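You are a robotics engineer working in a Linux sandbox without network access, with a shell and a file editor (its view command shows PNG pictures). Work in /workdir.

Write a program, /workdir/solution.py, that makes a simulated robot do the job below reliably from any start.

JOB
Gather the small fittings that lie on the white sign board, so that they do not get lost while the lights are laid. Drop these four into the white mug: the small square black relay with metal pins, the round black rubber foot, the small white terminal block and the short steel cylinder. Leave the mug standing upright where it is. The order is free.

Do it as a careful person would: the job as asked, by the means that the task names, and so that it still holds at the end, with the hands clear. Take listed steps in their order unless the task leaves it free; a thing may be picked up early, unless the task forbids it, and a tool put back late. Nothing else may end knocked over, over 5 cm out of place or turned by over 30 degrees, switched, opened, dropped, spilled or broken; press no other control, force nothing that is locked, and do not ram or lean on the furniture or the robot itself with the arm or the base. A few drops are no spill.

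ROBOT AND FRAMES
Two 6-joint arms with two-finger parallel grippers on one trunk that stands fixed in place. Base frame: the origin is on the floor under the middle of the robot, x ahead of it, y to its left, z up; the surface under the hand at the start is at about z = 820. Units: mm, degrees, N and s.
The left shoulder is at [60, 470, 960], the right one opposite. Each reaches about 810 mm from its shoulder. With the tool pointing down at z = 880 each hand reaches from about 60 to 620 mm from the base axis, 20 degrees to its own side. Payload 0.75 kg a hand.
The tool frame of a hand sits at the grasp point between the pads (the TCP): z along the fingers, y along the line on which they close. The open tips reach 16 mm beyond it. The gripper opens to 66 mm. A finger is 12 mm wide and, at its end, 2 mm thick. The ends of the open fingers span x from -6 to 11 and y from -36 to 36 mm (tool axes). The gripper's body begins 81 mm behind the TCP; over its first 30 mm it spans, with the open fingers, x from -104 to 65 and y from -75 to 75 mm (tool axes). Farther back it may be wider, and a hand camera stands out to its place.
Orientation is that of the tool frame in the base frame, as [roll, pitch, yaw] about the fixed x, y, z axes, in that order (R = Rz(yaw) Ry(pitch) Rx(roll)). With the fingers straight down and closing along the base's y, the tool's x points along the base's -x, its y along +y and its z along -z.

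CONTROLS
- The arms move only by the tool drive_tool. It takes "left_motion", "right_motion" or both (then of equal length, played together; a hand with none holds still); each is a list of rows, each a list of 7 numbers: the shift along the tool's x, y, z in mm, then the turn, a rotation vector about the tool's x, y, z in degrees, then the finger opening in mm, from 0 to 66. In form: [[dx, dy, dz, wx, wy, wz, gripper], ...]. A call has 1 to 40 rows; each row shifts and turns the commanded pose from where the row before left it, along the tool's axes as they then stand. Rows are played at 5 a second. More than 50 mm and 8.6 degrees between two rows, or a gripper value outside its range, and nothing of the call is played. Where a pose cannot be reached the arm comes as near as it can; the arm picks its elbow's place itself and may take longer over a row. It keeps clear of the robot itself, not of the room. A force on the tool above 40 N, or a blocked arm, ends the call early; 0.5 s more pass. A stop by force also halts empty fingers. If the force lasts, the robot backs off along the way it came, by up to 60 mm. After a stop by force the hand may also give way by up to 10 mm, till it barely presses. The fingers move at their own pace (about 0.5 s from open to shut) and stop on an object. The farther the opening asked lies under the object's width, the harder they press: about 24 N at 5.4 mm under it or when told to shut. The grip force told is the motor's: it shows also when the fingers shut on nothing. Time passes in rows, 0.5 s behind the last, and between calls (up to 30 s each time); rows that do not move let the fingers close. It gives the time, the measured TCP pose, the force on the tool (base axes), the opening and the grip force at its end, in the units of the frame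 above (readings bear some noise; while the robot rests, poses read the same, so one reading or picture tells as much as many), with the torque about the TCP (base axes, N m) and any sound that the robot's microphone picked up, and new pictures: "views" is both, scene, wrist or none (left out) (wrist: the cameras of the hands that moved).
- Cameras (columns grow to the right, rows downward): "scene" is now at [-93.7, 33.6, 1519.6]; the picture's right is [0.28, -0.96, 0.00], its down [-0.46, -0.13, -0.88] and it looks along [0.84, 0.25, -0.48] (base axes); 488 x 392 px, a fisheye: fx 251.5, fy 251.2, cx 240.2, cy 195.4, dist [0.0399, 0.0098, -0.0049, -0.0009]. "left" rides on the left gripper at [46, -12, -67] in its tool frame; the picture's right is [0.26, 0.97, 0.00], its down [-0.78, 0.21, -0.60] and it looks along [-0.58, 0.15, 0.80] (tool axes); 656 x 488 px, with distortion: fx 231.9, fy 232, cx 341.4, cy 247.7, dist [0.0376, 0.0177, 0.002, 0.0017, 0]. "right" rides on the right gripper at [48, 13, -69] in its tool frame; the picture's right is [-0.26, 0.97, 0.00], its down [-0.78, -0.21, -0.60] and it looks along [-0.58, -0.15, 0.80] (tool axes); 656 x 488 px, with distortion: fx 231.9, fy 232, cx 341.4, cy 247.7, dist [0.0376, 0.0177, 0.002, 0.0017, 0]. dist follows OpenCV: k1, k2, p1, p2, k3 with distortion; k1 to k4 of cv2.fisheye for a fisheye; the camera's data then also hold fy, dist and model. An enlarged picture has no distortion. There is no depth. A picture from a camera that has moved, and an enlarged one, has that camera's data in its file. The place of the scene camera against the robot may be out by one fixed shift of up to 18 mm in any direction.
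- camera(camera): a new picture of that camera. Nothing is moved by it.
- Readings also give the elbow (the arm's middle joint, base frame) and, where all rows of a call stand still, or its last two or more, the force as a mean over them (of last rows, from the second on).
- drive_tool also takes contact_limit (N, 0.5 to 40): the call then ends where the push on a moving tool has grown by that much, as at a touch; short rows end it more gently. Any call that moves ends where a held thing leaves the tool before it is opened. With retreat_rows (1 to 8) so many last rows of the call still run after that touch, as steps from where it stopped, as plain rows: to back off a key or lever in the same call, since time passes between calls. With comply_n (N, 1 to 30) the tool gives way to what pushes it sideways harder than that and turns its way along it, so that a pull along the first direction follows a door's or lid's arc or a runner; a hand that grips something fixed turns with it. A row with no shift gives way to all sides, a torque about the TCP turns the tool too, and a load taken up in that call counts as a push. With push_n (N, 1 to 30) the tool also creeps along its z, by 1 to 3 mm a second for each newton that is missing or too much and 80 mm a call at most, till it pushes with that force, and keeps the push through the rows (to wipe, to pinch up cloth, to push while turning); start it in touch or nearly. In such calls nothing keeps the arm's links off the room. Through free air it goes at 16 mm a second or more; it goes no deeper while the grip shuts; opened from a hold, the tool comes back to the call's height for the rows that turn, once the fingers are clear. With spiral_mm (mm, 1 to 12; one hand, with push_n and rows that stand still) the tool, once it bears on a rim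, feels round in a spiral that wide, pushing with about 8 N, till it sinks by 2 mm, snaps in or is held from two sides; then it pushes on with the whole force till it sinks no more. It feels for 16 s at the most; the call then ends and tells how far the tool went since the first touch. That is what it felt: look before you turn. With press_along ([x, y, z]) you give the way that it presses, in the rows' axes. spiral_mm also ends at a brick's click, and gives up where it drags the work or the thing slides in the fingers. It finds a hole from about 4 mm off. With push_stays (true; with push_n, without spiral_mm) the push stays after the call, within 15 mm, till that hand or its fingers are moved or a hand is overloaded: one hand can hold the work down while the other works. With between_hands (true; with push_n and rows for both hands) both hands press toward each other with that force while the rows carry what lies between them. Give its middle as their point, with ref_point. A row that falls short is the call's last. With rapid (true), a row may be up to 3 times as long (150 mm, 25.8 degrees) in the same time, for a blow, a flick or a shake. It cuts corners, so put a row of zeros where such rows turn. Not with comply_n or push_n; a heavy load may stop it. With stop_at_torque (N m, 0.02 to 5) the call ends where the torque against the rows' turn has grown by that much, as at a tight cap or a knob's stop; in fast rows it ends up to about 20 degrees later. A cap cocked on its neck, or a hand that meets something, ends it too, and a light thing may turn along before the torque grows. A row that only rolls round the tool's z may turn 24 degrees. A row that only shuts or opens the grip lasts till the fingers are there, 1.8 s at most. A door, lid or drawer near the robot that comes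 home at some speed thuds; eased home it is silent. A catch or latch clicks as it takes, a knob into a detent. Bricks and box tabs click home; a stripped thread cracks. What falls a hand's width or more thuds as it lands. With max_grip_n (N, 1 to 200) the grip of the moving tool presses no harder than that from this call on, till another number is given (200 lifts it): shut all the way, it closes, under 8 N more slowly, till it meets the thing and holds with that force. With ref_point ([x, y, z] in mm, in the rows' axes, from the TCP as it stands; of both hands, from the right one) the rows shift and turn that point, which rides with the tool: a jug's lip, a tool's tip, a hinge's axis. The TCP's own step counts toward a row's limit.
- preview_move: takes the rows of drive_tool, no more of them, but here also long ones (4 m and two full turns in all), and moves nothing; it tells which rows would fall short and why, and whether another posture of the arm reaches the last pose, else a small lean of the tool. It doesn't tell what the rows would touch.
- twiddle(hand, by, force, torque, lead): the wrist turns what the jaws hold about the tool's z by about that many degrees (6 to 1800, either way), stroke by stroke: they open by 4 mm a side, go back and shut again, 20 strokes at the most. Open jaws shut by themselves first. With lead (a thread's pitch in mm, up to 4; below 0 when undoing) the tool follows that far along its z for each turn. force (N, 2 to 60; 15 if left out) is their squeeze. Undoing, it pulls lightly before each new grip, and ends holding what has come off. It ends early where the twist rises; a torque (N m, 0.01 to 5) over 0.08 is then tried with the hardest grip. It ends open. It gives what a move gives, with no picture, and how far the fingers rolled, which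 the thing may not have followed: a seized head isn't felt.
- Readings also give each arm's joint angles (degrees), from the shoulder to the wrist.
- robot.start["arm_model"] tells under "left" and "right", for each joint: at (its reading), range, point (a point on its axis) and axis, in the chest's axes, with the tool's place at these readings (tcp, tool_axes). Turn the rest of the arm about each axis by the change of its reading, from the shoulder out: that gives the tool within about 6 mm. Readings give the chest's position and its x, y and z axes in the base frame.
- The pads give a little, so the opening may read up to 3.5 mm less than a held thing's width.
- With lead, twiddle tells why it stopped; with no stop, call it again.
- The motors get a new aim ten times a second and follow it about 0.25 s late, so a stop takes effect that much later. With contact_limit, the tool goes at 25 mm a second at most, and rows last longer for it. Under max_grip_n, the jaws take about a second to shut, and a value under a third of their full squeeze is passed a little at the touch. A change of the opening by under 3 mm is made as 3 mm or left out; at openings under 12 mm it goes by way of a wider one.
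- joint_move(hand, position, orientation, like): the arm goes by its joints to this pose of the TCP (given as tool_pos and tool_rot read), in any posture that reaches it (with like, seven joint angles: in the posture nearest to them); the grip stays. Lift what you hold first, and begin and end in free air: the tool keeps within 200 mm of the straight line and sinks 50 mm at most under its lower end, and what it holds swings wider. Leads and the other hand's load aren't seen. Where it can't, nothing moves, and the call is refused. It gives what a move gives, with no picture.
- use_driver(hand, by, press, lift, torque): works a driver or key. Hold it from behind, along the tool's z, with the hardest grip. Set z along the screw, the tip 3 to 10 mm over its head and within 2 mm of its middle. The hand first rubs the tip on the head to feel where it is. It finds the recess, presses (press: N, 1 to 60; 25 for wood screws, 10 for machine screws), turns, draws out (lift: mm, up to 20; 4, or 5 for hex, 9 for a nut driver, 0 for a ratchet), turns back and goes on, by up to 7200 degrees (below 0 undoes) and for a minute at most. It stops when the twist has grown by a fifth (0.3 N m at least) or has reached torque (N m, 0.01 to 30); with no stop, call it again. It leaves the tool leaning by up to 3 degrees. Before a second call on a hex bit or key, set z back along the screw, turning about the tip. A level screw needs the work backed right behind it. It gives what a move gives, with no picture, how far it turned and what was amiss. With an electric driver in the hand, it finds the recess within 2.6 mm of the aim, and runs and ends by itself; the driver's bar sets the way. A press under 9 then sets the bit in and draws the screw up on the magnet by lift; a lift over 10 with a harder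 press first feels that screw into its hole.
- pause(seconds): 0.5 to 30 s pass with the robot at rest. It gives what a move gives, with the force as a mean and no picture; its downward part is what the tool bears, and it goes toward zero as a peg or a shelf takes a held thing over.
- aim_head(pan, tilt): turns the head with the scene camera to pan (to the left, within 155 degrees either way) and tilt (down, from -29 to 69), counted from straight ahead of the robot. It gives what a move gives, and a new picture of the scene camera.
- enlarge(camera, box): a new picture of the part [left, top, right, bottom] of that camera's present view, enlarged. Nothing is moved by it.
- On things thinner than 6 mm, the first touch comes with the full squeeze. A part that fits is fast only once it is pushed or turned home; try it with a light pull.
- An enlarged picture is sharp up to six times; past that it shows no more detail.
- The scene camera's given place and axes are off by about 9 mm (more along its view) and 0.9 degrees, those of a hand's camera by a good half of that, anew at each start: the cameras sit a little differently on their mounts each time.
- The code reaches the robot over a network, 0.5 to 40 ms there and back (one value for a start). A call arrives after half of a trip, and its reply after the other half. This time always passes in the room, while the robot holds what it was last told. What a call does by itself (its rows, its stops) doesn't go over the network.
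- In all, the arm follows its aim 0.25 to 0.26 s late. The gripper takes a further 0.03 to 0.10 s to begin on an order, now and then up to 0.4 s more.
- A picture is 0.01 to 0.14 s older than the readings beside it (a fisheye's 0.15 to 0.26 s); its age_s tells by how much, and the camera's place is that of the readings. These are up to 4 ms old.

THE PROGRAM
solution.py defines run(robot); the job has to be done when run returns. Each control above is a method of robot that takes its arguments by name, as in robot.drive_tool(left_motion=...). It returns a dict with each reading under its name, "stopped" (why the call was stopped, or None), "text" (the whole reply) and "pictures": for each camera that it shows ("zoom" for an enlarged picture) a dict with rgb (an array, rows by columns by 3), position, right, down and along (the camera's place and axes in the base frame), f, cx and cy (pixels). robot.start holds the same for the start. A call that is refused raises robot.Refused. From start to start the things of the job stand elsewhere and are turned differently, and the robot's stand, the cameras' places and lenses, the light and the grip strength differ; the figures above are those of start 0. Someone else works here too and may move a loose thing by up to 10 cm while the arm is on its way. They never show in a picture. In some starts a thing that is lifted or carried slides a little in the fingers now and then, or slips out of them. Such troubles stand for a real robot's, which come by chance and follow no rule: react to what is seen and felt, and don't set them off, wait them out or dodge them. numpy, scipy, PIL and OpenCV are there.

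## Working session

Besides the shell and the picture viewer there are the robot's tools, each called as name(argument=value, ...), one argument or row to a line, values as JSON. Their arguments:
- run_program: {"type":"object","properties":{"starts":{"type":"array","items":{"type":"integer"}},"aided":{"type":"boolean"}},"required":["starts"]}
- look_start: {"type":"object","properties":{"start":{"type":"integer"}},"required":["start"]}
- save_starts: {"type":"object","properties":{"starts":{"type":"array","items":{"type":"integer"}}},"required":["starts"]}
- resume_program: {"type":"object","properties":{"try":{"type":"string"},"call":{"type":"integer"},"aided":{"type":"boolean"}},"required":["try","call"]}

Start 0 reads:
clock: 0.0
left_tool_pos: [290.9, 753.7, 1090.7]
left_tool_rot: [-178.4, -1.3, -180.0]
left_contact_force: [-0.3, -0.1, -0.9]
left_moment: [-0.05, 0.05, 0.02]
left_width: 66.1
left_grip_force: 0.1
left_joint angles: [-50.9, 2.9, 0.0, 80.6, 0.0, 98.5, -50.9]
left_elbow: [107.0, 528.0, 1256.9]
right_tool_pos: [279.1, -79.1, 1101.1]
right_tool_rot: [-179.5, -0.3, -179.9]
right_contact_force: [0.4, 0.1, 0.6]
right_moment: [-0.07, 0.02, 0.02]
right_width: 66.1
right_grip_force: 0.1
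right_joint angles: [60.7, 20.7, 0.0, 53.6, 0.1, 106.3, 60.6]
right_elbow: [139.2, -328.9, 1220.0]
chest position: [0.0, 0.1, 960.0]
chest axes: [[1.0, -0.0002, 0.0], [0.0002, 1.0, 0.0], [0.0, 0.0, 1.0]]
head pan, tilt: [16.5, 28.4]
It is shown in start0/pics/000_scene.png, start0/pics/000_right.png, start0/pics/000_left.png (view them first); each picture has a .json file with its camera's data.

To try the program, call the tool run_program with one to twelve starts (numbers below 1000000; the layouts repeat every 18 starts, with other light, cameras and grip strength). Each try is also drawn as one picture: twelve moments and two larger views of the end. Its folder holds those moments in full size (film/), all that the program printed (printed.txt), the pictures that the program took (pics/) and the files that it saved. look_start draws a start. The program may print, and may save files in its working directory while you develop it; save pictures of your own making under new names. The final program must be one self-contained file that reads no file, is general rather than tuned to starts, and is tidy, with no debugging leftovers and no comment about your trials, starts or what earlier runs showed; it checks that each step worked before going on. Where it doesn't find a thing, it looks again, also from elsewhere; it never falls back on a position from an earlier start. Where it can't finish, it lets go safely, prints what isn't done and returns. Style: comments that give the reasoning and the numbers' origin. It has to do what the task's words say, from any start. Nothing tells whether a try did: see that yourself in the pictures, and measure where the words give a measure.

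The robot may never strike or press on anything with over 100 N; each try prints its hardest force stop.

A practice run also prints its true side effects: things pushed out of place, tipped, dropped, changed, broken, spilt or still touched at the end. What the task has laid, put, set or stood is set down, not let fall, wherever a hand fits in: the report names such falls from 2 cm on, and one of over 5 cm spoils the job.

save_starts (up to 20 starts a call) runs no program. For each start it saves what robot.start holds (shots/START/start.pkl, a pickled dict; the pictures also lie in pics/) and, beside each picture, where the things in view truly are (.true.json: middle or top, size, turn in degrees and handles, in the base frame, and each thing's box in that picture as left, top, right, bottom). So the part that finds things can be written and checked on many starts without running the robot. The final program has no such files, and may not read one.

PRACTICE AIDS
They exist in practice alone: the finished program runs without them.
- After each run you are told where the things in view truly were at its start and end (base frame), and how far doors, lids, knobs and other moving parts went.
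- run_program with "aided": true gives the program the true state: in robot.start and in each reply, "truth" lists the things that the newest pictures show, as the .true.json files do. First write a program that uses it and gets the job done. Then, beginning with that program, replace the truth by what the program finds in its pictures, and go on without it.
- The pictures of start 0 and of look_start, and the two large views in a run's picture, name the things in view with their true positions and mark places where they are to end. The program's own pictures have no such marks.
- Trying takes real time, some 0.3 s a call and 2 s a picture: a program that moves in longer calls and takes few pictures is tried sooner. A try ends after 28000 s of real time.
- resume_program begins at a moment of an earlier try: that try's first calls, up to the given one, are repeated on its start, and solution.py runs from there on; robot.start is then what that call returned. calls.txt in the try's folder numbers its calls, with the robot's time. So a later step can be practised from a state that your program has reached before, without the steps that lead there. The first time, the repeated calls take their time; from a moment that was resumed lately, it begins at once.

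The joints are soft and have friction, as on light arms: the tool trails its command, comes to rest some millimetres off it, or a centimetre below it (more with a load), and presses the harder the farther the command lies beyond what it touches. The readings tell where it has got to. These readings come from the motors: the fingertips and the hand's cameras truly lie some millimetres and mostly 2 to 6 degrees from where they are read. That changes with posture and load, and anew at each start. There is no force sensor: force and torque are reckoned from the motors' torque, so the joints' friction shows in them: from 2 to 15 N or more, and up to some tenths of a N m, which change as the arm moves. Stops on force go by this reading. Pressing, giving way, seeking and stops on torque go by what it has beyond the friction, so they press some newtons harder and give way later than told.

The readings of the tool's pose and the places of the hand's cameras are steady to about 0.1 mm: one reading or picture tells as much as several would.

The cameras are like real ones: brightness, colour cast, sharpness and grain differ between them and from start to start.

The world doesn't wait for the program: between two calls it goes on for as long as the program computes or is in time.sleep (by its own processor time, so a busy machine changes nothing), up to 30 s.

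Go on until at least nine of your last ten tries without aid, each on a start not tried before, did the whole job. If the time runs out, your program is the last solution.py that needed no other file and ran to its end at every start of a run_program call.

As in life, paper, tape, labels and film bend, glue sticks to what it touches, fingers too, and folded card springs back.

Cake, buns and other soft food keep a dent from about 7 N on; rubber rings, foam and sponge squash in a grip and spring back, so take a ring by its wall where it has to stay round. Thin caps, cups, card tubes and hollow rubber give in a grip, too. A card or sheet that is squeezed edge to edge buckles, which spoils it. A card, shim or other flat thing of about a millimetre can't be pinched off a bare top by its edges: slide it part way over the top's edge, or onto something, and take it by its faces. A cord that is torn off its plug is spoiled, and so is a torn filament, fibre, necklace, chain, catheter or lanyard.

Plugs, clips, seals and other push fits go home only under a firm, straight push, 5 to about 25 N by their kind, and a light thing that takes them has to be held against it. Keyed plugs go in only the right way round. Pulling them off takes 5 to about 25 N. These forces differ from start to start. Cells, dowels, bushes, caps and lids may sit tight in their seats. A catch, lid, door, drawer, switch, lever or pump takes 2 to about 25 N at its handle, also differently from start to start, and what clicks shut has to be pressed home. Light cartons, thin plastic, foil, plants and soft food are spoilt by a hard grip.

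```bash
cd /workdir; ls -laR . | head -50; cat start0/pics/*.json; nproc; free -g; python3 -c "import cv2, numpy, scipy; print(cv2.__version__, numpy.__version__, scipy.__version__)"; pip list 2>/dev/null
```

```text
.:
total 16
drwxr-xr-x  4 agent agent 4096 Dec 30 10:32 .
drwxr-xr-x 22 root  root  4096 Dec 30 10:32 ..
drwxr-xr-x  2 agent agent 4096 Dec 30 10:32 pics
drwxr-xr-x  3 agent agent 4096 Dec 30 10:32 start0

./pics:
total 8
drwxr-xr-x 2 agent agent 4096 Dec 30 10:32 .
drwxr-xr-x 4 agent agent 4096 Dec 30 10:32 ..

./start0:
total 12
drwxr-xr-x 3 agent agent 4096 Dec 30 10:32 .
drwxr-xr-x 4 agent agent 4096 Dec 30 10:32 ..
drwxr-xr-x 2 agent agent 4096 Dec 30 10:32 pics

./start0/pics:
total 1052
drwxr-xr-x 2 agent agent   4096 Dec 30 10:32 .
drwxr-xr-x 3 agent agent   4096 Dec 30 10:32 ..
-rw-r--r-- 1 agent agent    273 Jan  1  1970 000_left.json
-rw-r--r-- 1 agent agent 402893 Jan  1  1970 000_left.png
-rw-r--r-- 1 agent agent    271 Jan  1  1970 000_right.json
-rw-r--r-- 1 agent agent 385381 Jan  1  1970 000_right.png
-rw-r--r-- 1 agent agent    272 Jan  1  1970 000_scene.json
-rw-r--r-- 1 agent agent 259399 Jan  1  1970 000_scene.png
{"position": [246.4, 743.1, 1158.3], "right": [-0.2561, 0.9664, -0.0203], "down": [0.7896, 0.2213, 0.5723], "along": [0.5576, 0.1306, -0.8198], "f": 231.9, "cx": 341.4, "cy": 247.7, "fy": 232.0, "dist": [0.0376, 0.0177, 0.002, 0.0017, 0], "model": "radial", "age_s": 0.041}{"position": [229.9, -65.4, 1171.3], "right": [0.2553, 0.9668, -0.01], "down": [0.7799, -0.1998, 0.5931], "along": [0.5714, -0.1592, -0.805], "f": 231.9, "cx": 341.4, "cy": 247.7, "fy": 232.0, "dist": [0.0376, 0.0177, 0.002, 0.0017, 0], "model": "radial", "age_s": 0.014}{"position": [-93.7, 33.6, 1519.6], "right": [0.2836, -0.9589, 0.0], "down": [-0.4556, -0.1348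, -0.8799], "along": [0.8438, 0.2496, -0.4751], "f": 251.5, "cx": 240.2, "cy": 195.4, "fy": 251.2, "dist": [0.0399, 0.0098, -0.0049, -0.0009], "model": "fisheye", "age_s": 0.221}2
               total        used        free      shared  buff/cache   available
Mem:               3           0           3           0           0           3
Swap:              0           0           0
4.12.0 2.3.5 1.16.1
```

View /workdir/start0/pics/000_scene.png

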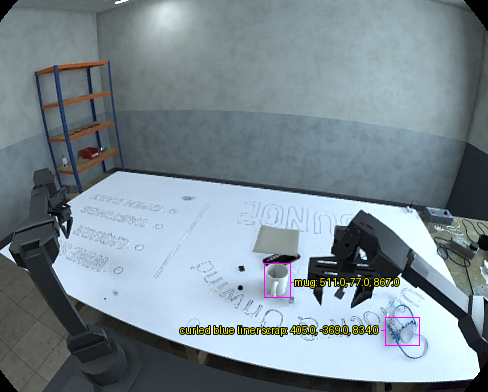

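View /workdir/start0/pics/000_right.png

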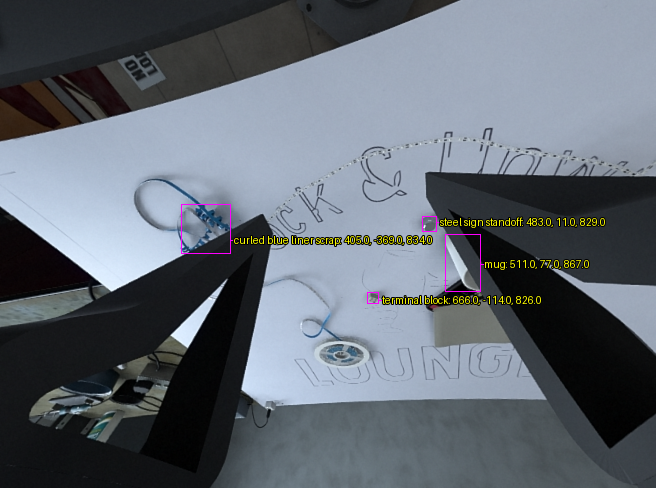

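View /workdir/start0/pics/000_left.png

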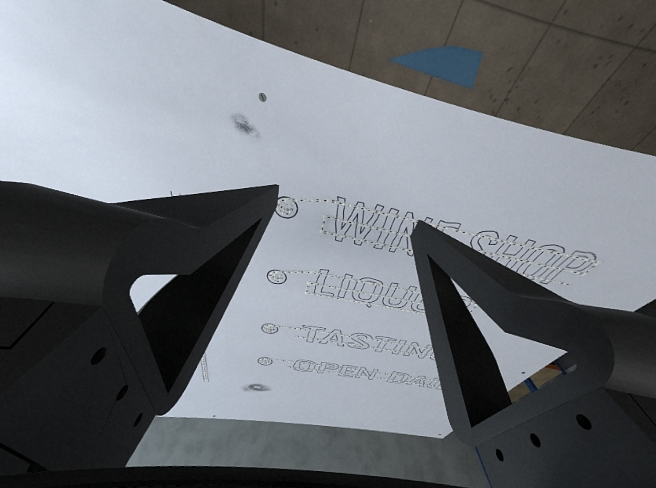

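save_starts(
  starts=[0,1,2,3,4,5,6,7,8,9,10,11,12,13,14,15,16,17],
)

```text
shots/0: start.pkl, pics/000_scene.true.json, pics/000_right.true.json, pics/000_left.true.json
shots/1: start.pkl, pics/000_scene.true.json, pics/000_right.true.json, pics/000_left.true.json
shots/2: start.pkl, pics/000_scene.true.json, pics/000_right.true.json, pics/000_left.true.json
shots/3: start.pkl, pics/000_scene.true.json, pics/000_right.true.json, pics/000_left.true.json
shots/4: start.pkl, pics/000_scene.true.json, pics/000_right.true.json, pics/000_left.true.json
shots/5: start.pkl, pics/000_scene.true.json, pics/000_right.true.json, pics/000_left.true.json
shots/6: start.pkl, pics/000_scene.true.json, pics/000_right.true.json, pics/000_left.true.json
shots/7: start.pkl, pics/000_scene.true.json, pics/000_right.true.json, pics/000_left.true.json
shots/8: start.pkl, pics/000_scene.true.json, pics/000_right.true.json, pics/000_left.true.json
shots/9: start.pkl, pics/000_scene.true.json, pics/000_right.true.json, pics/000_left.true.json
shots/10: start.pkl, pics/000_scene.true.json, pics/000_right.true.json, pics/000_left.true.json
shots/11: start.pkl, pics/000_scene.true.json, pics/000_right.true.json, pics/000_left.true.json
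shots/12: start.pkl, pics/000_scene.true.json, pics/000_right.true.json, pics/000_left.true.json
shots/13: start.pkl, pics/000_scene.true.json, pics/000_right.true.json, pics/000_left.true.json
shots/14: start.pkl, pics/000_scene.true.json, pics/000_right.true.json, pics/000_left.true.json
shots/15: start.pkl, pics/000_scene.true.json, pics/000_right.true.json, pics/000_left.true.json
shots/16: start.pkl, pics/000_scene.true.json, pics/000_right.true.json, pics/000_left.true.json
shots/17: start.pkl, pics/000_scene.true.json, pics/000_right.true.json, pics/000_left.true.json
```

```bash
cd /workdir; ls shots/0 shots/0/pics; cat shots/0/pics/*.true.json; python3 -c "
import pickle,pprint
d=pickle.load(open('shots/0/start.pkl','rb'))
for k,v in d.items():
    if k=='pictures':
        for c,p in v.items():
            print(c,{a:(b if a!='rgb' else b.shape) for a,b in p.items()})
    else: print(k,':',v)
"
```

```text
shots/0:
pics
start.pkl

shots/0/pics:
000_left.json
000_left.png
000_left.true.json
000_right.json
000_right.png
000_right.true.json
000_scene.json
000_scene.png
000_scene.true.json
{"time_s": 0.0, "things": [{"name": "mug", "centre": [511.0, 77.0, 867.0], "size": [116.0, 78.0, 95.0], "yaw": -179.0, "tilt": 0, "foot_top_z": [820.0, 915.0], "handles": [[458.0, 76.0, 875.0]]}, {"name": "terminal block", "centre": [666.0, -114.0, 826.0], "size": [20.0, 17.0, 12.0], "yaw": 51.0, "tilt": 0, "foot_top_z": [820.0, 832.0]}, {"name": "steel sign standoff", "centre": [483.0, 11.0, 829.0], "size": [19.0, 19.0, 19.0], "yaw": -32.0, "tilt": 0, "foot_top_z": [820.0, 839.0]}, {"name": "curled blue liner scrap", "centre": [405.0, -369.0, 834.0], "corners": [[438.0, -442.0, 837.0], [426.0, -329.0, 829.0], [360.0, -350.0, 831.0], [435.0, -442.0, 838.0]], "top_z": 852.0, "own_corners":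 [[438.0, -442.0, 837.0], [435.0, -339.0, 829.0], [439.0, -337.0, 827.0], [438.0, -437.0, 837.0]], "lies_open": 0.66}]}{"time_s": 0.0, "things": [{"name": "mug", "centre": [511.0, 77.0, 867.0], "size": [116.0, 78.0, 95.0], "yaw": -179.0, "tilt": 0, "foot_top_z": [820.0, 915.0], "handles": [[458.0, 76.0, 875.0]], "box": [445, 234, 480, 291]}, {"name": "terminal block", "centre": [666.0, -114.0, 826.0], "size": [20.0, 17.0, 12.0], "yaw": 51.0, "tilt": 0, "foot_top_z": [820.0, 832.0], "box": [367, 292, 378, 303]}, {"name": "steel sign standoff", "centre": [483.0, 11.0, 829.0], "size": [19.0, 19.0, 19.0], "yaw": -32.0, "tilt": 0, "foot_top_z": [820.0, 839.0], "box": [422, 216, 436, 231]}, {"name": "curled blue liner scrap", "centre": [405.0, -369.0, 834.0], "corners": [[438.0, -442.0, 837.0], [426.0, -329.0, 829.0], [360.0, -350.0, 831.0], [435.0, -442.0, 838.0]], "top_z": 852.0, "own_corners": [[438.0, -442.0, 837.0], [435.0, -339.0, 829.0], [439.0, -337.0, 827.0], [438.0, -437.0, 837.0]], "lies_open": 0.66, "box": [181, 204, 230, 253]}]}{"time_s": 0.0, "things": [{"name": "mug", "centre": [511.0, 77.0, 867.0], "size": [116.0, 78.0, 95.0], "yaw": -179.0, "tilt": 0, "foot_top_z": [820.0, 915.0], "handles": [[458.0, 76.0, 875.0]], "box": [264, 263, 290, 297]}, {"name": "terminal block", "centre": [666.0, -114.0, 826.0], "size": [20.0, 17.0, 12.0], "yaw": 51.0, "tilt": 0, "foot_top_z": [820.0, 832.0]}, {"name": "steel sign standoff", "centre": [483.0, 11.0, 829.0], "size": [19.0, 19.0, 19.0], "yaw": -32.0, "tilt": 0, "foot_top_z": [820.0, 839.0]}, {"name": "curled blue liner scrap", "centre": [405.0, -369.0, 834.0], "corners": [[438.0, -442.0, 837.0], [426.0, -329.0, 829.0], [360.0, -350.0, 831.0], [435.0, -442.0, 838.0]], "top_z": 852.0, "own_corners": [[438.0, -442.0, 837.0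], [435.0, -339.0, 829.0], [439.0, -337.0, 827.0], [438.0, -437.0, 837.0]], "lies_open": 0.66, "box": [385, 317, 419, 345]}]}stopped : None
text : clock: 0.0
left_tool_pos: [290.9, 753.7, 1090.7]
left_tool_rot: [-178.4, -1.3, -180.0]
left_contact_force: [-0.3, -0.1, -0.9]
left_moment: [-0.05, 0.05, 0.02]
left_width: 66.1
left_grip_force: 0.1
left_joint angles: [-50.9, 2.9, 0.0, 80.6, 0.0, 98.5, -50.9]
left_elbow: [107.0, 528.0, 1256.9]
right_tool_pos: [279.1, -79.1, 1101.1]
right_tool_rot: [-179.5, -0.3, -179.9]
right_contact_force: [0.4, 0.1, 0.6]
right_moment: [-0.07, 0.02, 0.02]
right_width: 66.1
right_grip_force: 0.1
right_joint angles: [60.7, 20.7, 0.0, 53.6, 0.1, 106.3, 60.6]
right_elbow: [139.2, -328.9, 1220.0]
chest position: [0.0, 0.1, 960.0]
chest axes: [[1.0, -0.0002, 0.0], [0.0002, 1.0, 0.0], [0.0, 0.0, 1.0]]
head pan, tilt: [16.5, 28.4]
clock : 0.0
left_tool_pos : [290.9, 753.7, 1090.7]
left_tool_rot : [-178.4, -1.3, -180.0]
left_contact_force : [-0.3, -0.1, -0.9]
left_moment : [-0.05, 0.05, 0.02]
left_width : 66.1
left_grip_force : 0.1
left_joint angles : [-50.9, 2.9, 0.0, 80.6, 0.0, 98.5, -50.9]
left_elbow : [107.0, 528.0, 1256.9]
right_tool_pos : [279.1, -79.1, 1101.1]
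right_tool_rot : [-179.5, -0.3, -179.9]
right_contact_force : [0.4, 0.1, 0.6]
right_moment : [-0.07, 0.02, 0.02]
right_width : 66.1
right_grip_force : 0.1
right_joint angles : [60.7, 20.7, 0.0, 53.6, 0.1, 106.3, 60.6]
right_elbow : [139.2, -328.9, 1220.0]
chest position : [0.0, 0.1, 960.0]
chest axes : [[1.0, -0.0002, 0.0], [0.0002, 1.0, 0.0], [0.0, 0.0, 1.0]]
head pan, tilt : [16.5, 28.4]
scene {'position': array([ -93.7,   33.6, 1519.6]), 'right': array([ 0.2836, -0.9589,  0.    ]), 'down': array([-0.4556, -0.1348, -0.8799]), 'along': array([ 0.8438,  0.2496, -0.4751]), 'f': 251.5, 'cx': 240.2, 'cy': 195.4, 'fy': 251.2, 'dist': array([ 0.0399,  0.0098, -0.0049, -0.0009]), 'model': 'fisheye', 'age_s': 0.221, 'rgb': (392, 488, 3)}
right {'position': array([ 229.9,  -65.4, 1171.3]), 'right': array([ 0.2553,  0.9668, -0.01  ]), 'down': array([ 0.7799, -0.1998,  0.5931]), 'along': array([ 0.5714, -0.1592, -0.805 ]), 'f': 231.9, 'cx': 341.4, 'cy': 247.7, 'fy': 232.0, 'dist': array([0.0376, 0.0177, 0.002 , 0.0017, 0.    ]), 'model': 'radial', 'age_s': 0.014, 'rgb': (488, 656, 3)}
left {'position': array([ 246.4,  743.1, 1158.3]), 'right': array([-0.2561,  0.9664, -0.0203]), 'down': array([0.7896, 0.2213, 0.5723]), 'along': array([ 0.5576,  0.1306, -0.8198]), 'f': 231.9, 'cx': 341.4, 'cy': 247.7, 'fy': 232.0, 'dist': array([0.0376, 0.0177, 0.002 , 0.0017, 0.    ]), 'model': 'radial', 'age_s': 0.041, 'rgb': (488, 656, 3)}
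arm_model : {'left': {'at': [-50.87, 2.92, 0.0, 80.6, -0.04, 98.54, -50.9], 'range': [[-175.0, 175.0], [-104.0, 70.0], [0.0, 0.0], [2.0, 178.0], [-175.0, 175.0], [-105.0, 126.0], [-175.0, 175.0]], 'point': [[60.0, 470.0, -48.0], [60.0, 470.0, 0.0], [60.0, 470.0, 0.0], [107.2, 528.0, 296.6], [232.6, 682.2, 319.1], [295.3, 759.2, 330.4], [292.9, 756.4, 225.7]], 'axis': [[0.0, 0.0, -1.0], [-0.7758, 0.631, 0.0], [0.0, 0.0, 0.0], [-0.7758, 0.631, 0.0], [-0.627, -0.7708, -0.1128], [-0.7758, 0.631, 0.0006], [0.0232, 0.0275, 0.9994]], 'slides': [False, False, False, False, False, False, False], 'tcp': [290.7, 753.7, 130.8], 'tool_axes': [[-0.9998, -0.0001, 0.0224], [-0.0007, 0.9996, -0.0275], [-0.0224, -0.0275, -0.9994]]}, 'right': {'at': [60.7, 20.67, 0.0, 53.64, 0.09, 106.32, 60.6], 'range': [[-175.0, 175.0], [-104.0, 70.0], [0.0, 0.0], [2.0, 178.0], [-175.0, 175.0], [-105.0, 126.0], [-175.0, 175.0]], 'point': [[60.0, -470.0, -48.1], [60.0, -470.0, 0.0], [60.0, -470.0, 0.0], [139.1, -329.1, 259.7], [233.3, -161.1, 313.8], [280.4, -77.2, 340.8], [279.7, -78.1, 236.1]], 'axis': [[0.0, 0.0, 1.0], [-0.8721, 0.4894, 0.0], [0.0, 0.0, 0.0], [-0.8721, 0.4894, 0.0], [0.4711, 0.8396, 0.2705], [-0.8723, 0.489, 0.0014], [-0.0067, -0.0089, -0.9999]], 'slides': [False, False, False, False, False, False, False], 'tcp': [279.2, -79.0, 141.1], 'tool_axes': [[-1.0, -0.0013, 0.0059], [-0.0013, 1.0, -0.0089], [-0.0059, -0.0089, -0.9999]]}}
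```

```bash
cd /workdir; cat > /tmp/t.py <<'E'
import json,pickle
for s in range(18):
    T={}
    for c in ['scene','right','left']:
        for t in json.load(open(f'shots/{s}/pics/000_{c}.true.json'))['things']:
            T.setdefault(t['name'],dict(t,cams=[]))
            if 'box' in t: T[t['name']]['cams'].append(c)
    d=pickle.load(open(f'shots/{s}/start.pkl','rb'))
    print(s,d['left_tool_pos'],d['right_tool_pos'],d['head pan, tilt'],d['pictures']['scene']['position'],d['chest position'], d['pictures']['scene']['f'],d['pictures']['right']['f'],d['pictures']['right']['rgb'].shape)
    for n,t in T.items():
        print('   ',n,t['centre'],t.get('size'),t.get('yaw'),t.get('tilt'),t.get('foot_top_z'),t['cams'])
E
python3 /tmp/t.py
python3 -c "
import cv2,numpy as np
ims=[cv2.imread(f'shots/{s}/pics/000_scene.png') for s in range(18)]
print([i.shape for i in ims])
for k in range(2):
    cv2.imwrite(f'/tmp/m{k}.png',np.vstack([np.hstack(ims[k*9+r*3:k*9+r*3+3]) for r in range(3)]))
"
```

```text
0 [290.9, 753.7, 1090.7] [279.1, -79.1, 1101.1] [16.5, 28.4] [ -93.7   33.6 1519.6] [0.0, 0.1, 960.0] 251.5 231.9 (488, 656, 3)
    mug [511.0, 77.0, 867.0] [116.0, 78.0, 95.0] -179.0 0 [820.0, 915.0] ['scene', 'right']
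    terminal block [666.0, -114.0, 826.0] [20.0, 17.0, 12.0] 51.0 0 [820.0, 832.0] ['right']
    steel sign standoff [483.0, 11.0, 829.0] [19.0, 19.0, 19.0] -32.0 0 [820.0, 839.0] ['right']
    curled blue liner scrap [405.0, -369.0, 834.0] None None None None ['scene', 'right']
1 [265.5, 118.0, 1100.9] [266.7, -114.4, 1100.6] [-7.0, 51.8] [-113.4  -11.5 1475.5] [-0.1, 0.1, 960.0] 251.5 231.9 (488, 656, 3)
    small black relay [432.0, 57.0, 824.0] [19.0, 24.0, 9.0] 118.0 0 [820.0, 829.0] ['left']
    mug [462.0, -37.0, 867.0] [116.0, 78.0, 95.0] -144.0 0 [820.0, 915.0] ['scene', 'right', 'left']
    terminal block [567.0, -164.0, 826.0] [20.0, 17.0, 12.0] 116.0 0 [820.0, 832.0] ['right']
    rubber bumper [674.0, 175.0, 824.0] [20.0, 20.0, 9.0] -22.0 0 [820.0, 829.0] ['left']
    steel sign standoff [461.0, -228.0, 829.0] [19.0, 19.0, 19.0] 101.0 0 [820.0, 839.0] ['right']
    curled blue liner scrap [405.0, -419.0, 834.0] None None None None ['scene', 'right']
2 [327.4, 260.3, 1102.0] [287.1, -42.9, 1099.9] [16.4, 65.3] [-136.9   20.6 1455.6] [-0.0, -0.1, 960.0] 251.5 231.9 (488, 656, 3)
    small black relay [574.0, 195.0, 824.0] [19.0, 24.0, 9.0] 17.0 0 [820.0, 829.0] ['left']
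    mug [461.0, 118.0, 867.0] [116.0, 78.0, 95.0] -126.0 0 [820.0, 915.0] ['scene', 'left']
    terminal block [518.0, -1.0, 826.0] [20.0, 17.0, 12.0] -157.0 0 [820.0, 832.0] ['right', 'left']
    rubber bumper [511.0, 273.0, 824.0] [20.0, 20.0, 9.0] 28.0 0 [820.0, 829.0] ['left']
    steel sign standoff [570.0, -56.0, 829.0] [19.0, 19.0, 19.0] -133.0 0 [820.0, 839.0] ['right', 'left']
    curled blue liner scrap [405.0, -319.0, 834.0] None None None None ['scene', 'right']
    self-adhesive light strip [534.0, -290.0, 829.0] None None None None ['scene', 'right', 'left']
    blue backing liner [535.0, -290.0, 829.0] None None None None ['scene', 'right']
3 [308.4, 175.1, 1101.2] [275.4, -90.4, 1100.6] [29.8, 61.4] [-137.8   39.7 1460.9] [0.1, 0.0, 959.9] 251.5 231.9 (488, 656, 3)
    small black relay [457.0, 226.0, 824.0] [19.0, 24.0, 9.0] 46.0 0 [820.0, 829.0] ['scene', 'right', 'left']
    mug [557.0, 52.0, 867.0] [116.0, 78.0, 95.0] -93.0 0 [820.0, 915.0] ['scene', 'right', 'left']
    terminal block [568.0, -68.0, 826.0] [20.0, 17.0, 12.0] -26.0 0 [820.0, 832.0] ['right']
    rubber bumper [638.0, 243.0, 824.0] [20.0, 20.0, 9.0] 33.0 0 [820.0, 829.0] ['left']
    steel sign standoff [381.0, -55.0, 829.0] [19.0, 19.0, 19.0] 174.0 0 [820.0, 839.0] ['scene', 'right', 'left']
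    curled blue liner scrap [405.0, -319.0, 834.0] None None None None ['scene', 'right']
    self-adhesive light strip [533.0, -290.0, 829.0] None None None None ['scene', 'right', 'left']
    blue backing liner [535.0, -290.0, 829.0] None None None None ['scene', 'right']
4 [258.6, 130.8, 1141.6] [285.6, -50.4, 1099.6] [-19.0, 37.2] [-101.8  -36.2 1501.9] [0.0, 0.1, 960.1] 251.5 231.9 (488, 656, 3)
    small black relay [516.0, 255.0, 825.0] [19.0, 24.0, 9.0] -150.0 3 [820.0, 831.0] ['scene', 'left']
    mug [596.0, 165.0, 867.0] [116.0, 78.0, 95.0] 93.0 0 [820.0, 915.0] ['scene', 'right', 'left']
    terminal block [514.0, 18.0, 826.0] [20.0, 17.0, 12.0] -5.0 0 [820.0, 832.0] ['right', 'left']
    rubber bumper [535.0, 58.0, 824.0] [20.0, 20.0, 9.0] -149.0 0 [820.0, 829.0] ['right', 'left']
    steel sign standoff [607.0, -17.0, 829.0] [19.0, 19.0, 19.0] -94.0 0 [820.0, 839.0] ['right']
5 [279.2, 78.3, 1100.5] [311.6, -168.7, 1101.5] [-18.4, 39.6] [-103.5  -34.4 1497.3] [-0.1, 0.0, 959.7] 251.5 231.9 (488, 656, 3)
    small black relay [522.0, 87.0, 824.0] [19.0, 24.0, 9.0] -147.0 0 [820.0, 829.0] ['left']
    mug [534.0, -125.0, 867.0] [116.0, 78.0, 95.0] -9.0 0 [820.0, 915.0] ['scene', 'right', 'left']
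    terminal block [440.0, -71.0, 826.0] [20.0, 17.0, 12.0] -160.0 0 [820.0, 832.0] ['right', 'left']
    rubber bumper [447.0, 42.0, 824.0] [20.0, 20.0, 9.0] -23.0 0 [820.0, 829.0] ['right', 'left']
    steel sign standoff [397.0, -113.0, 829.0] [19.0, 19.0, 19.0] 156.0 0 [820.0, 839.0] ['right']
    curled blue liner scrap [405.0, -419.0, 834.0] None None None None ['scene', 'right']
    self-adhesive light strip [534.0, -390.0, 829.0] None None None None ['scene', 'right', 'left']
    blue backing liner [535.0, -390.0, 829.0] None None None None ['scene', 'right']
6 [294.5, 197.6, 1140.8] [277.4, -86.0, 1129.4] [-11.4, 25.8] [ -89.8  -23.7 1524.9] [-0.2, -0.0, 960.0] 251.5 231.9 (488, 656, 3)
    small black relay [505.0, 265.0, 824.0] [19.0, 24.0, 9.0] 95.0 0 [820.0, 829.0] ['scene', 'right', 'left']
    mug [473.0, 111.0, 867.0] [116.0, 78.0, 95.0] -16.0 0 [820.0, 915.0] ['scene', 'right', 'left']
    terminal block [427.0, -74.0, 826.0] [20.0, 17.0, 12.0] -65.0 0 [820.0, 832.0] ['scene', 'right', 'left']
    rubber bumper [570.0, 103.0, 824.0] [20.0, 20.0, 9.0] -74.0 0 [820.0, 829.0] ['left']
    steel sign standoff [389.0, -66.0, 829.0] [19.0, 19.0, 19.0] -175.0 0 [820.0, 839.0] ['scene', 'right', 'left']
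    curled blue liner scrap [405.0, -319.0, 834.0] None None None None ['scene', 'right', 'left']
    self-adhesive light strip [534.0, -290.0, 829.0] None None None None ['scene', 'right', 'left']
    blue backing liner [535.0, -290.0, 829.0] None None None None ['scene', 'right', 'left']
7 [305.5, 180.6, 1101.4] [282.7, -65.0, 1100.5] [9.2, 25.6] [ -88.8   19.2 1525.4] [-0.0, 0.1, 959.7] 251.5 231.9 (488, 656, 3)
    small black relay [371.0, 229.0, 824.0] [19.0, 24.0, 9.0] 169.0 0 [820.0, 829.0] ['scene', 'right', 'left']
    mug [499.0, 115.0, 867.0] [116.0, 78.0, 95.0] 26.0 0 [820.0, 915.0] ['scene', 'right', 'left']
    terminal block [452.0, -115.0, 826.0] [20.0, 17.0, 12.0] 63.0 0 [820.0, 832.0] ['scene', 'right', 'left']
    rubber bumper [495.0, 268.0, 824.0] [20.0, 20.0, 9.0] -4.0 0 [820.0, 829.0] ['right', 'left']
    steel sign standoff [393.0, -44.0, 829.0] [19.0, 19.0, 19.0] -87.0 0 [820.0, 839.0] ['scene', 'right', 'left']
    curled blue liner scrap [405.0, -319.0, 834.0] None None None None ['scene', 'right']
    self-adhesive light strip [533.0, -290.0, 829.0] None None None None ['scene', 'right']
    blue backing liner [535.0, -290.0, 829.0] None None None None ['scene', 'right', 'left']
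8 [272.9, 98.4, 1101.1] [263.2, -122.3, 1101.3] [3.8, 64.5] [-132.6    4.9 1456.7] [-0.0, 0.1, 960.1] 251.5 231.9 (488, 656, 3)
    small black relay [460.0, 45.0, 824.0] [19.0, 24.0, 9.0] 150.0 0 [820.0, 829.0] ['scene', 'left']
    mug [552.0, 89.0, 867.0] [116.0, 78.0, 95.0] 86.0 0 [820.0, 915.0] ['scene', 'right', 'left']
    terminal block [678.0, -132.0, 826.0] [20.0, 17.0, 12.0] -168.0 0 [820.0, 832.0] ['right']
    rubber bumper [632.0, 205.0, 824.0] [20.0, 20.0, 9.0] 103.0 0 [820.0, 829.0] ['left']
    steel sign standoff [489.0, -120.0, 829.0] [19.0, 19.0, 19.0] 81.0 0 [820.0, 839.0] ['right']
    curled blue liner scrap [405.0, -369.0, 834.0] None None None None ['scene', 'right', 'left']
    self-adhesive light strip [533.0, -340.0, 829.0] None None None None ['scene', 'right', 'left']
    blue backing liner [535.0, -340.0, 829.0] None None None None ['scene', 'right', 'left']
9 [325.1, 264.3, 1102.1] [285.8, -50.7, 1099.9] [29.5, 36.1] [-109.3   55.4 1504.1] [0.1, -0.2, 960.2] 251.5 231.9 (488, 656, 3)
    small black relay [447.0, 111.0, 824.0] [19.0, 24.0, 9.0] -124.0 0 [820.0, 829.0] ['scene']
    mug [539.0, 217.0, 867.0] [116.0, 78.0, 95.0] 177.0 0 [820.0, 915.0] ['scene', 'left']
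    terminal block [434.0, 20.0, 826.0] [20.0, 17.0, 12.0] 164.0 0 [820.0, 832.0] ['scene', 'right', 'left']
    rubber bumper [625.0, 326.0, 824.0] [20.0, 20.0, 9.0] -90.0 0 [820.0, 829.0] ['left']
    steel sign standoff [384.0, 87.0, 829.0] [19.0, 19.0, 19.0] -1.0 0 [820.0, 839.0] ['scene', 'right', 'left']
    curled blue liner scrap [405.0, -319.0, 834.0] None None None None ['scene', 'right']
    self-adhesive light strip [533.0, -290.0, 829.0] None None None None ['scene', 'right', 'left']
    blue backing liner [535.0, -290.0, 829.0] None None None None ['scene', 'right', 'left']
10 [267.3, 113.0, 1100.9] [280.6, -72.8, 1100.2] [0.4, 35.9] [-9.4400e+01  8.0000e-01  1.5045e+03] [0.1, -0.2, 959.8] 251.5 231.9 (488, 656, 3)
    small black relay [569.0, 181.0, 824.0] [19.0, 24.0, 9.0] 165.0 0 [820.0, 829.0] ['left']
    mug [434.0, 27.0, 867.0] [116.0, 78.0, 95.0] 144.0 0 [820.0, 915.0] ['scene', 'right', 'left']
    terminal block [651.0, -148.0, 826.0] [20.0, 17.0, 12.0] -137.0 0 [820.0, 832.0] ['right']
    rubber bumper [624.0, 234.0, 824.0] [20.0, 20.0, 9.0] -27.0 0 [820.0, 829.0] ['left']
    steel sign standoff [368.0, -143.0, 829.0] [19.0, 19.0, 19.0] -115.0 0 [820.0, 839.0] ['scene', 'right', 'left']
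11 [309.2, 173.5, 1101.3] [279.7, -74.6, 1100.6] [29.0, 51.5] [-124.1   46.  1476.1] [0.0, -0.0, 960.0] 251.5 231.9 (488, 656, 3)
    small black relay [453.0, 251.0, 824.0] [19.0, 24.0, 9.0] 109.0 0 [820.0, 829.0] ['left']
    mug [528.0, 55.0, 867.0] [116.0, 78.0, 95.0] -145.0 0 [820.0, 915.0] ['scene', 'right', 'left']
    terminal block [636.0, -123.0, 826.0] [20.0, 17.0, 12.0] -93.0 0 [820.0, 832.0] ['right']
    rubber bumper [415.0, 191.0, 824.0] [20.0, 20.0, 9.0] 93.0 0 [820.0, 829.0] ['right', 'left']
    steel sign standoff [368.0, 18.0, 829.0] [19.0, 19.0, 19.0] 38.0 0 [820.0, 839.0] ['scene', 'right', 'left']
    curled blue liner scrap [405.0, -319.0, 834.0] None None None None ['scene', 'right']
    self-adhesive light strip [533.0, -290.0, 829.0] None None None None ['scene', 'right', 'left']
    blue backing liner [535.0, -290.0, 829.0] None None None None ['scene', 'right', 'left']
12 [295.4, 196.7, 1102.0] [273.8, -95.5, 1100.9] [31.6, 65.0] [-144.2   38.6 1456.1] [-0.0, 0.0, 959.8] 251.5 231.9 (488, 656, 3)
    small black relay [464.0, 118.0, 824.0] [19.0, 24.0, 9.0] 34.0 0 [820.0, 829.0] ['scene', 'left']
    mug [483.0, 8.0, 867.0] [116.0, 78.0, 95.0] 4.0 0 [820.0, 915.0] ['scene', 'right', 'left']
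    terminal block [504.0, -71.0, 826.0] [20.0, 17.0, 12.0] 91.0 0 [820.0, 832.0] ['scene', 'right']
    rubber bumper [606.0, 260.0, 824.0] [20.0, 20.0, 9.0] 37.0 0 [820.0, 829.0] ['left']
    steel sign standoff [409.0, 95.0, 829.0] [19.0, 19.0, 19.0] 141.0 0 [820.0, 839.0] ['right', 'left']
    curled blue liner scrap [405.0, -369.0, 834.0] None None None None ['scene', 'right']
    self-adhesive light strip [533.0, -340.0, 829.0] None None None None ['scene', 'right', 'left']
    blue backing liner [535.0, -340.0, 829.0] None None None None ['scene', 'right', 'left']
13 [317.0, 729.5, 1090.0] [263.4, -121.6, 1101.6] [30.1, 47.3] [-120.2   50.4 1483.1] [-0.1, -0.1, 959.9] 251.5 231.9 (488, 656, 3)
    mug [491.0, -45.0, 867.0] [116.0, 78.0, 95.0] -89.0 0 [820.0, 915.0] ['scene', 'right']
    terminal block [640.0, -168.0, 826.0] [20.0, 17.0, 12.0] -170.0 0 [820.0, 832.0] ['right']
    steel sign standoff [585.0, -102.0, 829.0] [19.0, 19.0, 19.0] -171.0 0 [820.0, 839.0] ['right']
    curled blue liner scrap [455.0, -419.0, 834.0] None None None None ['scene']
14 [303.9, 182.3, 1101.7] [276.4, -86.7, 1100.9] [7.1, 61.7] [-128.4    9.8 1460.5] [-0.0, -0.1, 960.0] 251.5 231.9 (488, 656, 3)
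    small black relay [398.0, 231.0, 825.0] [19.0, 24.0, 9.0] 26.0 3 [820.0, 830.0] ['scene', 'right', 'left']
    mug [492.0, 66.0, 867.0] [116.0, 78.0, 95.0] 71.0 0 [820.0, 915.0] ['scene', 'right', 'left']
    terminal block [461.0, -37.0, 826.0] [20.0, 17.0, 12.0] -134.0 0 [820.0, 832.0] ['right']
    rubber bumper [570.0, 223.0, 824.0] [20.0, 20.0, 9.0] 36.0 0 [820.0, 829.0] ['left']
    steel sign standoff [455.0, -87.0, 829.0] [19.0, 19.0, 19.0] -107.0 0 [820.0, 839.0] ['right', 'left']
    curled blue liner scrap [405.0, -319.0, 834.0] None None None None ['scene', 'right']
    self-adhesive light strip [534.0, -290.0, 829.0] None None None None ['scene', 'right']
    blue backing liner [535.0, -290.0, 829.0] None None None None ['scene', 'right', 'left']
15 [283.2, 213.0, 1154.4] [278.8, -80.8, 1100.9] [24.0, 62.1] [-135.1   32.  1460. ] [-0.1, -0.0, 960.1] 251.5 231.9 (488, 656, 3)
    small black relay [360.0, 197.0, 824.0] [19.0, 24.0, 9.0] 155.0 0 [820.0, 829.0] ['scene', 'right', 'left']
    mug [588.0, 50.0, 867.0] [116.0, 78.0, 95.0] 0.0 0 [820.0, 915.0] ['scene', 'right', 'left']
    terminal block [488.0, -6.0, 826.0] [20.0, 17.0, 12.0] 10.0 0 [820.0, 832.0] ['right']
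    rubber bumper [525.0, 124.0, 824.0] [20.0, 20.0, 9.0] -75.0 0 [820.0, 829.0] ['left']
    curled blue liner scrap [405.0, -369.0, 834.0] None None None None ['scene', 'right']
16 [300.0, 189.0, 1101.7] [288.3, -33.5, 1100.5] [-8.9, 59.7] [-125.5  -12.7 1463.4] [-0.0, -0.1, 960.0] 251.5 231.9 (488, 656, 3)
    small black relay [456.0, 93.0, 824.0] [19.0, 24.0, 9.0] -19.0 0 [820.0, 829.0] ['scene', 'right']
    mug [574.0, 107.0, 867.0] [116.0, 78.0, 95.0] 179.0 0 [820.0, 915.0] ['scene', 'right', 'left']
    terminal block [537.0, -24.0, 826.0] [20.0, 17.0, 12.0] 84.0 0 [820.0, 832.0] ['right']
    rubber bumper [545.0, 298.0, 824.0] [20.0, 20.0, 9.0] -153.0 0 [820.0, 829.0] ['left']
    steel sign standoff [361.0, -6.0, 829.0] [19.0, 19.0, 19.0] -101.0 0 [820.0, 839.0] ['scene', 'right', 'left']
17 [359.3, 298.4, 1101.9] [284.9, -55.6, 1100.2] [2.9, 51.0] [-111.6    4.9 1476.9] [0.2, -0.0, 960.0] 251.5 231.9 (488, 656, 3)
    small black relay [422.0, 326.0, 824.0] [19.0, 24.0, 9.0] -164.0 0 [820.0, 829.0] ['scene', 'right', 'left']
    mug [458.0, 110.0, 867.0] [116.0, 78.0, 95.0] 157.0 0 [820.0, 915.0] ['scene', 'left']
    terminal block [550.0, -66.0, 826.0] [20.0, 17.0, 12.0] 130.0 0 [820.0, 832.0] ['right']
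    rubber bumper [593.0, 321.0, 824.0] [20.0, 20.0, 9.0] -154.0 0 [820.0, 829.0] ['left']
    steel sign standoff [543.0, 25.0, 829.0] [19.0, 19.0, 19.0] -152.0 0 [820.0, 839.0] ['right']
    curled blue liner scrap [405.0, -319.0, 834.0] None None None None ['scene', 'right']
    self-adhesive light strip [534.0, -290.0, 829.0] None None None None ['scene', 'right']
    blue backing liner [535.0, -290.0, 829.0] None None None None ['scene', 'right', 'left']
[(392, 488, 3), (392, 488, 3), (392, 488, 3), (392, 488, 3), (392, 488, 3), (392, 488, 3), (392, 488, 3), (392, 488, 3), (392, 488, 3), (392, 488, 3), (392, 488, 3), (392, 488, 3), (392, 488, 3), (392, 488, 3), (392, 488, 3), (392, 488, 3), (392, 488, 3), (392, 488, 3)]
```

View /tmp/m0.png

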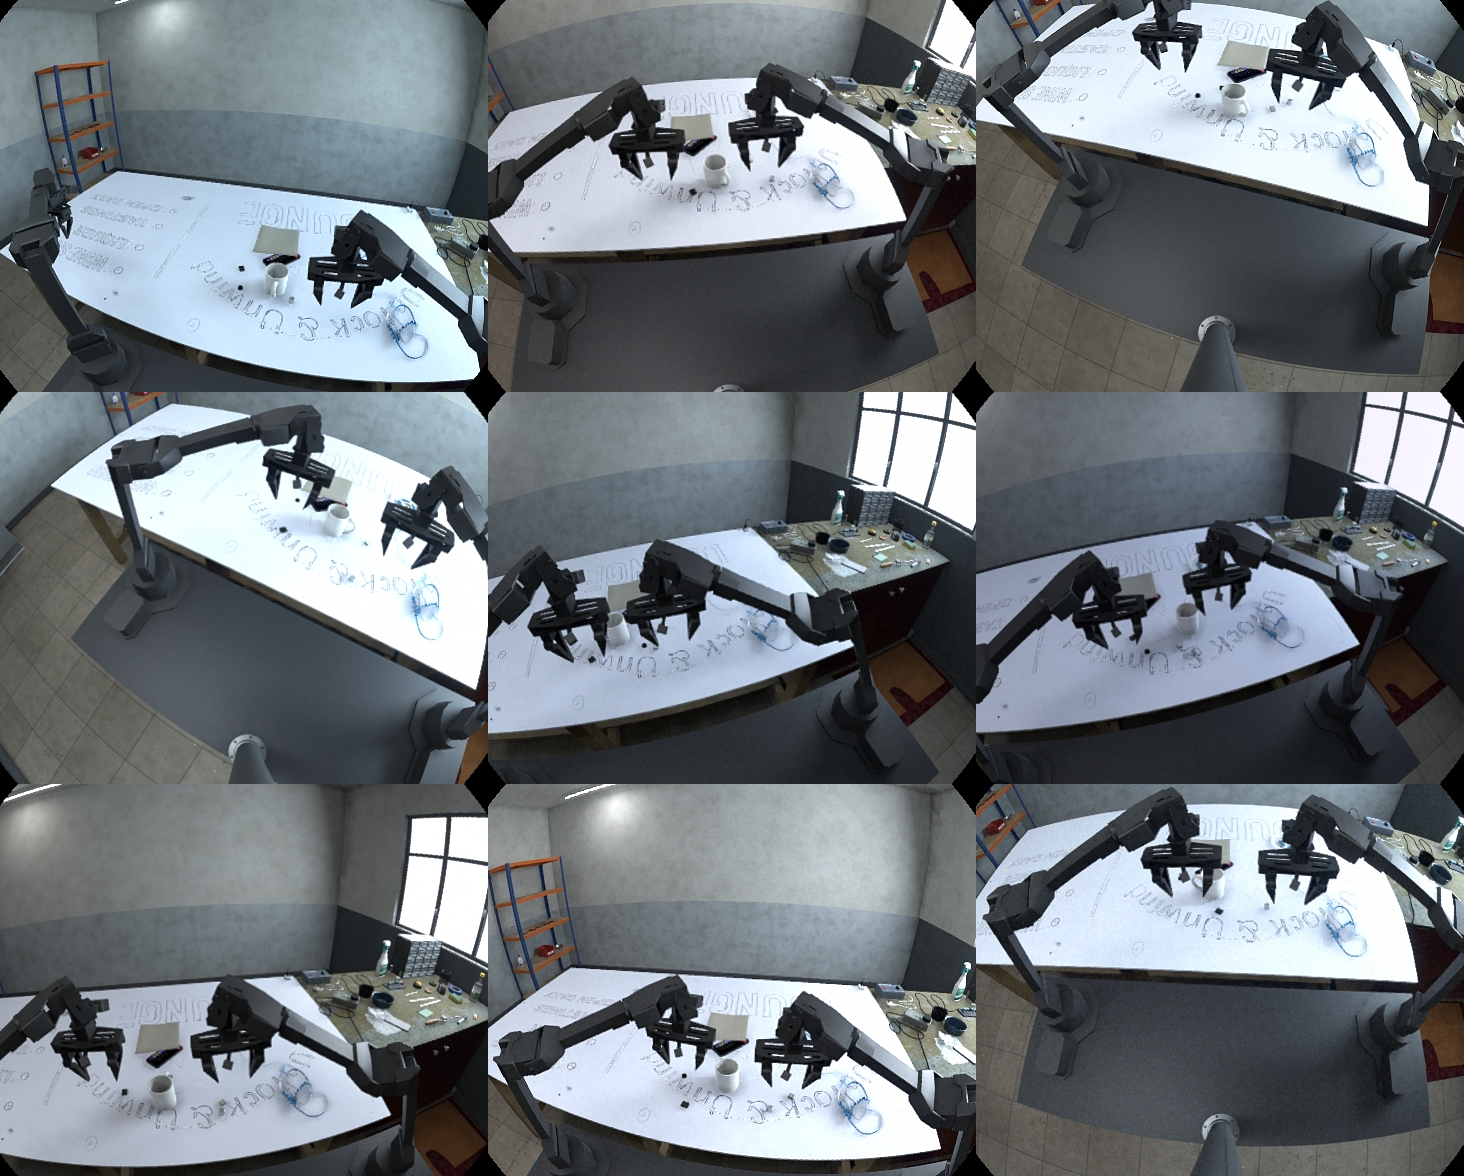

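```bash
cd /workdir; python3 -c "
import cv2,numpy as np
ims=[cv2.imread(f'shots/{s}/pics/000_{c}.png') for s in (2,3,6) for c in ('right','left')]
cv2.imwrite(f'/tmp/m0.png',np.vstack([np.hstack(ims[r*2:r*2+2]) for r in range(3)]))
"
```

```text
(no output)
```

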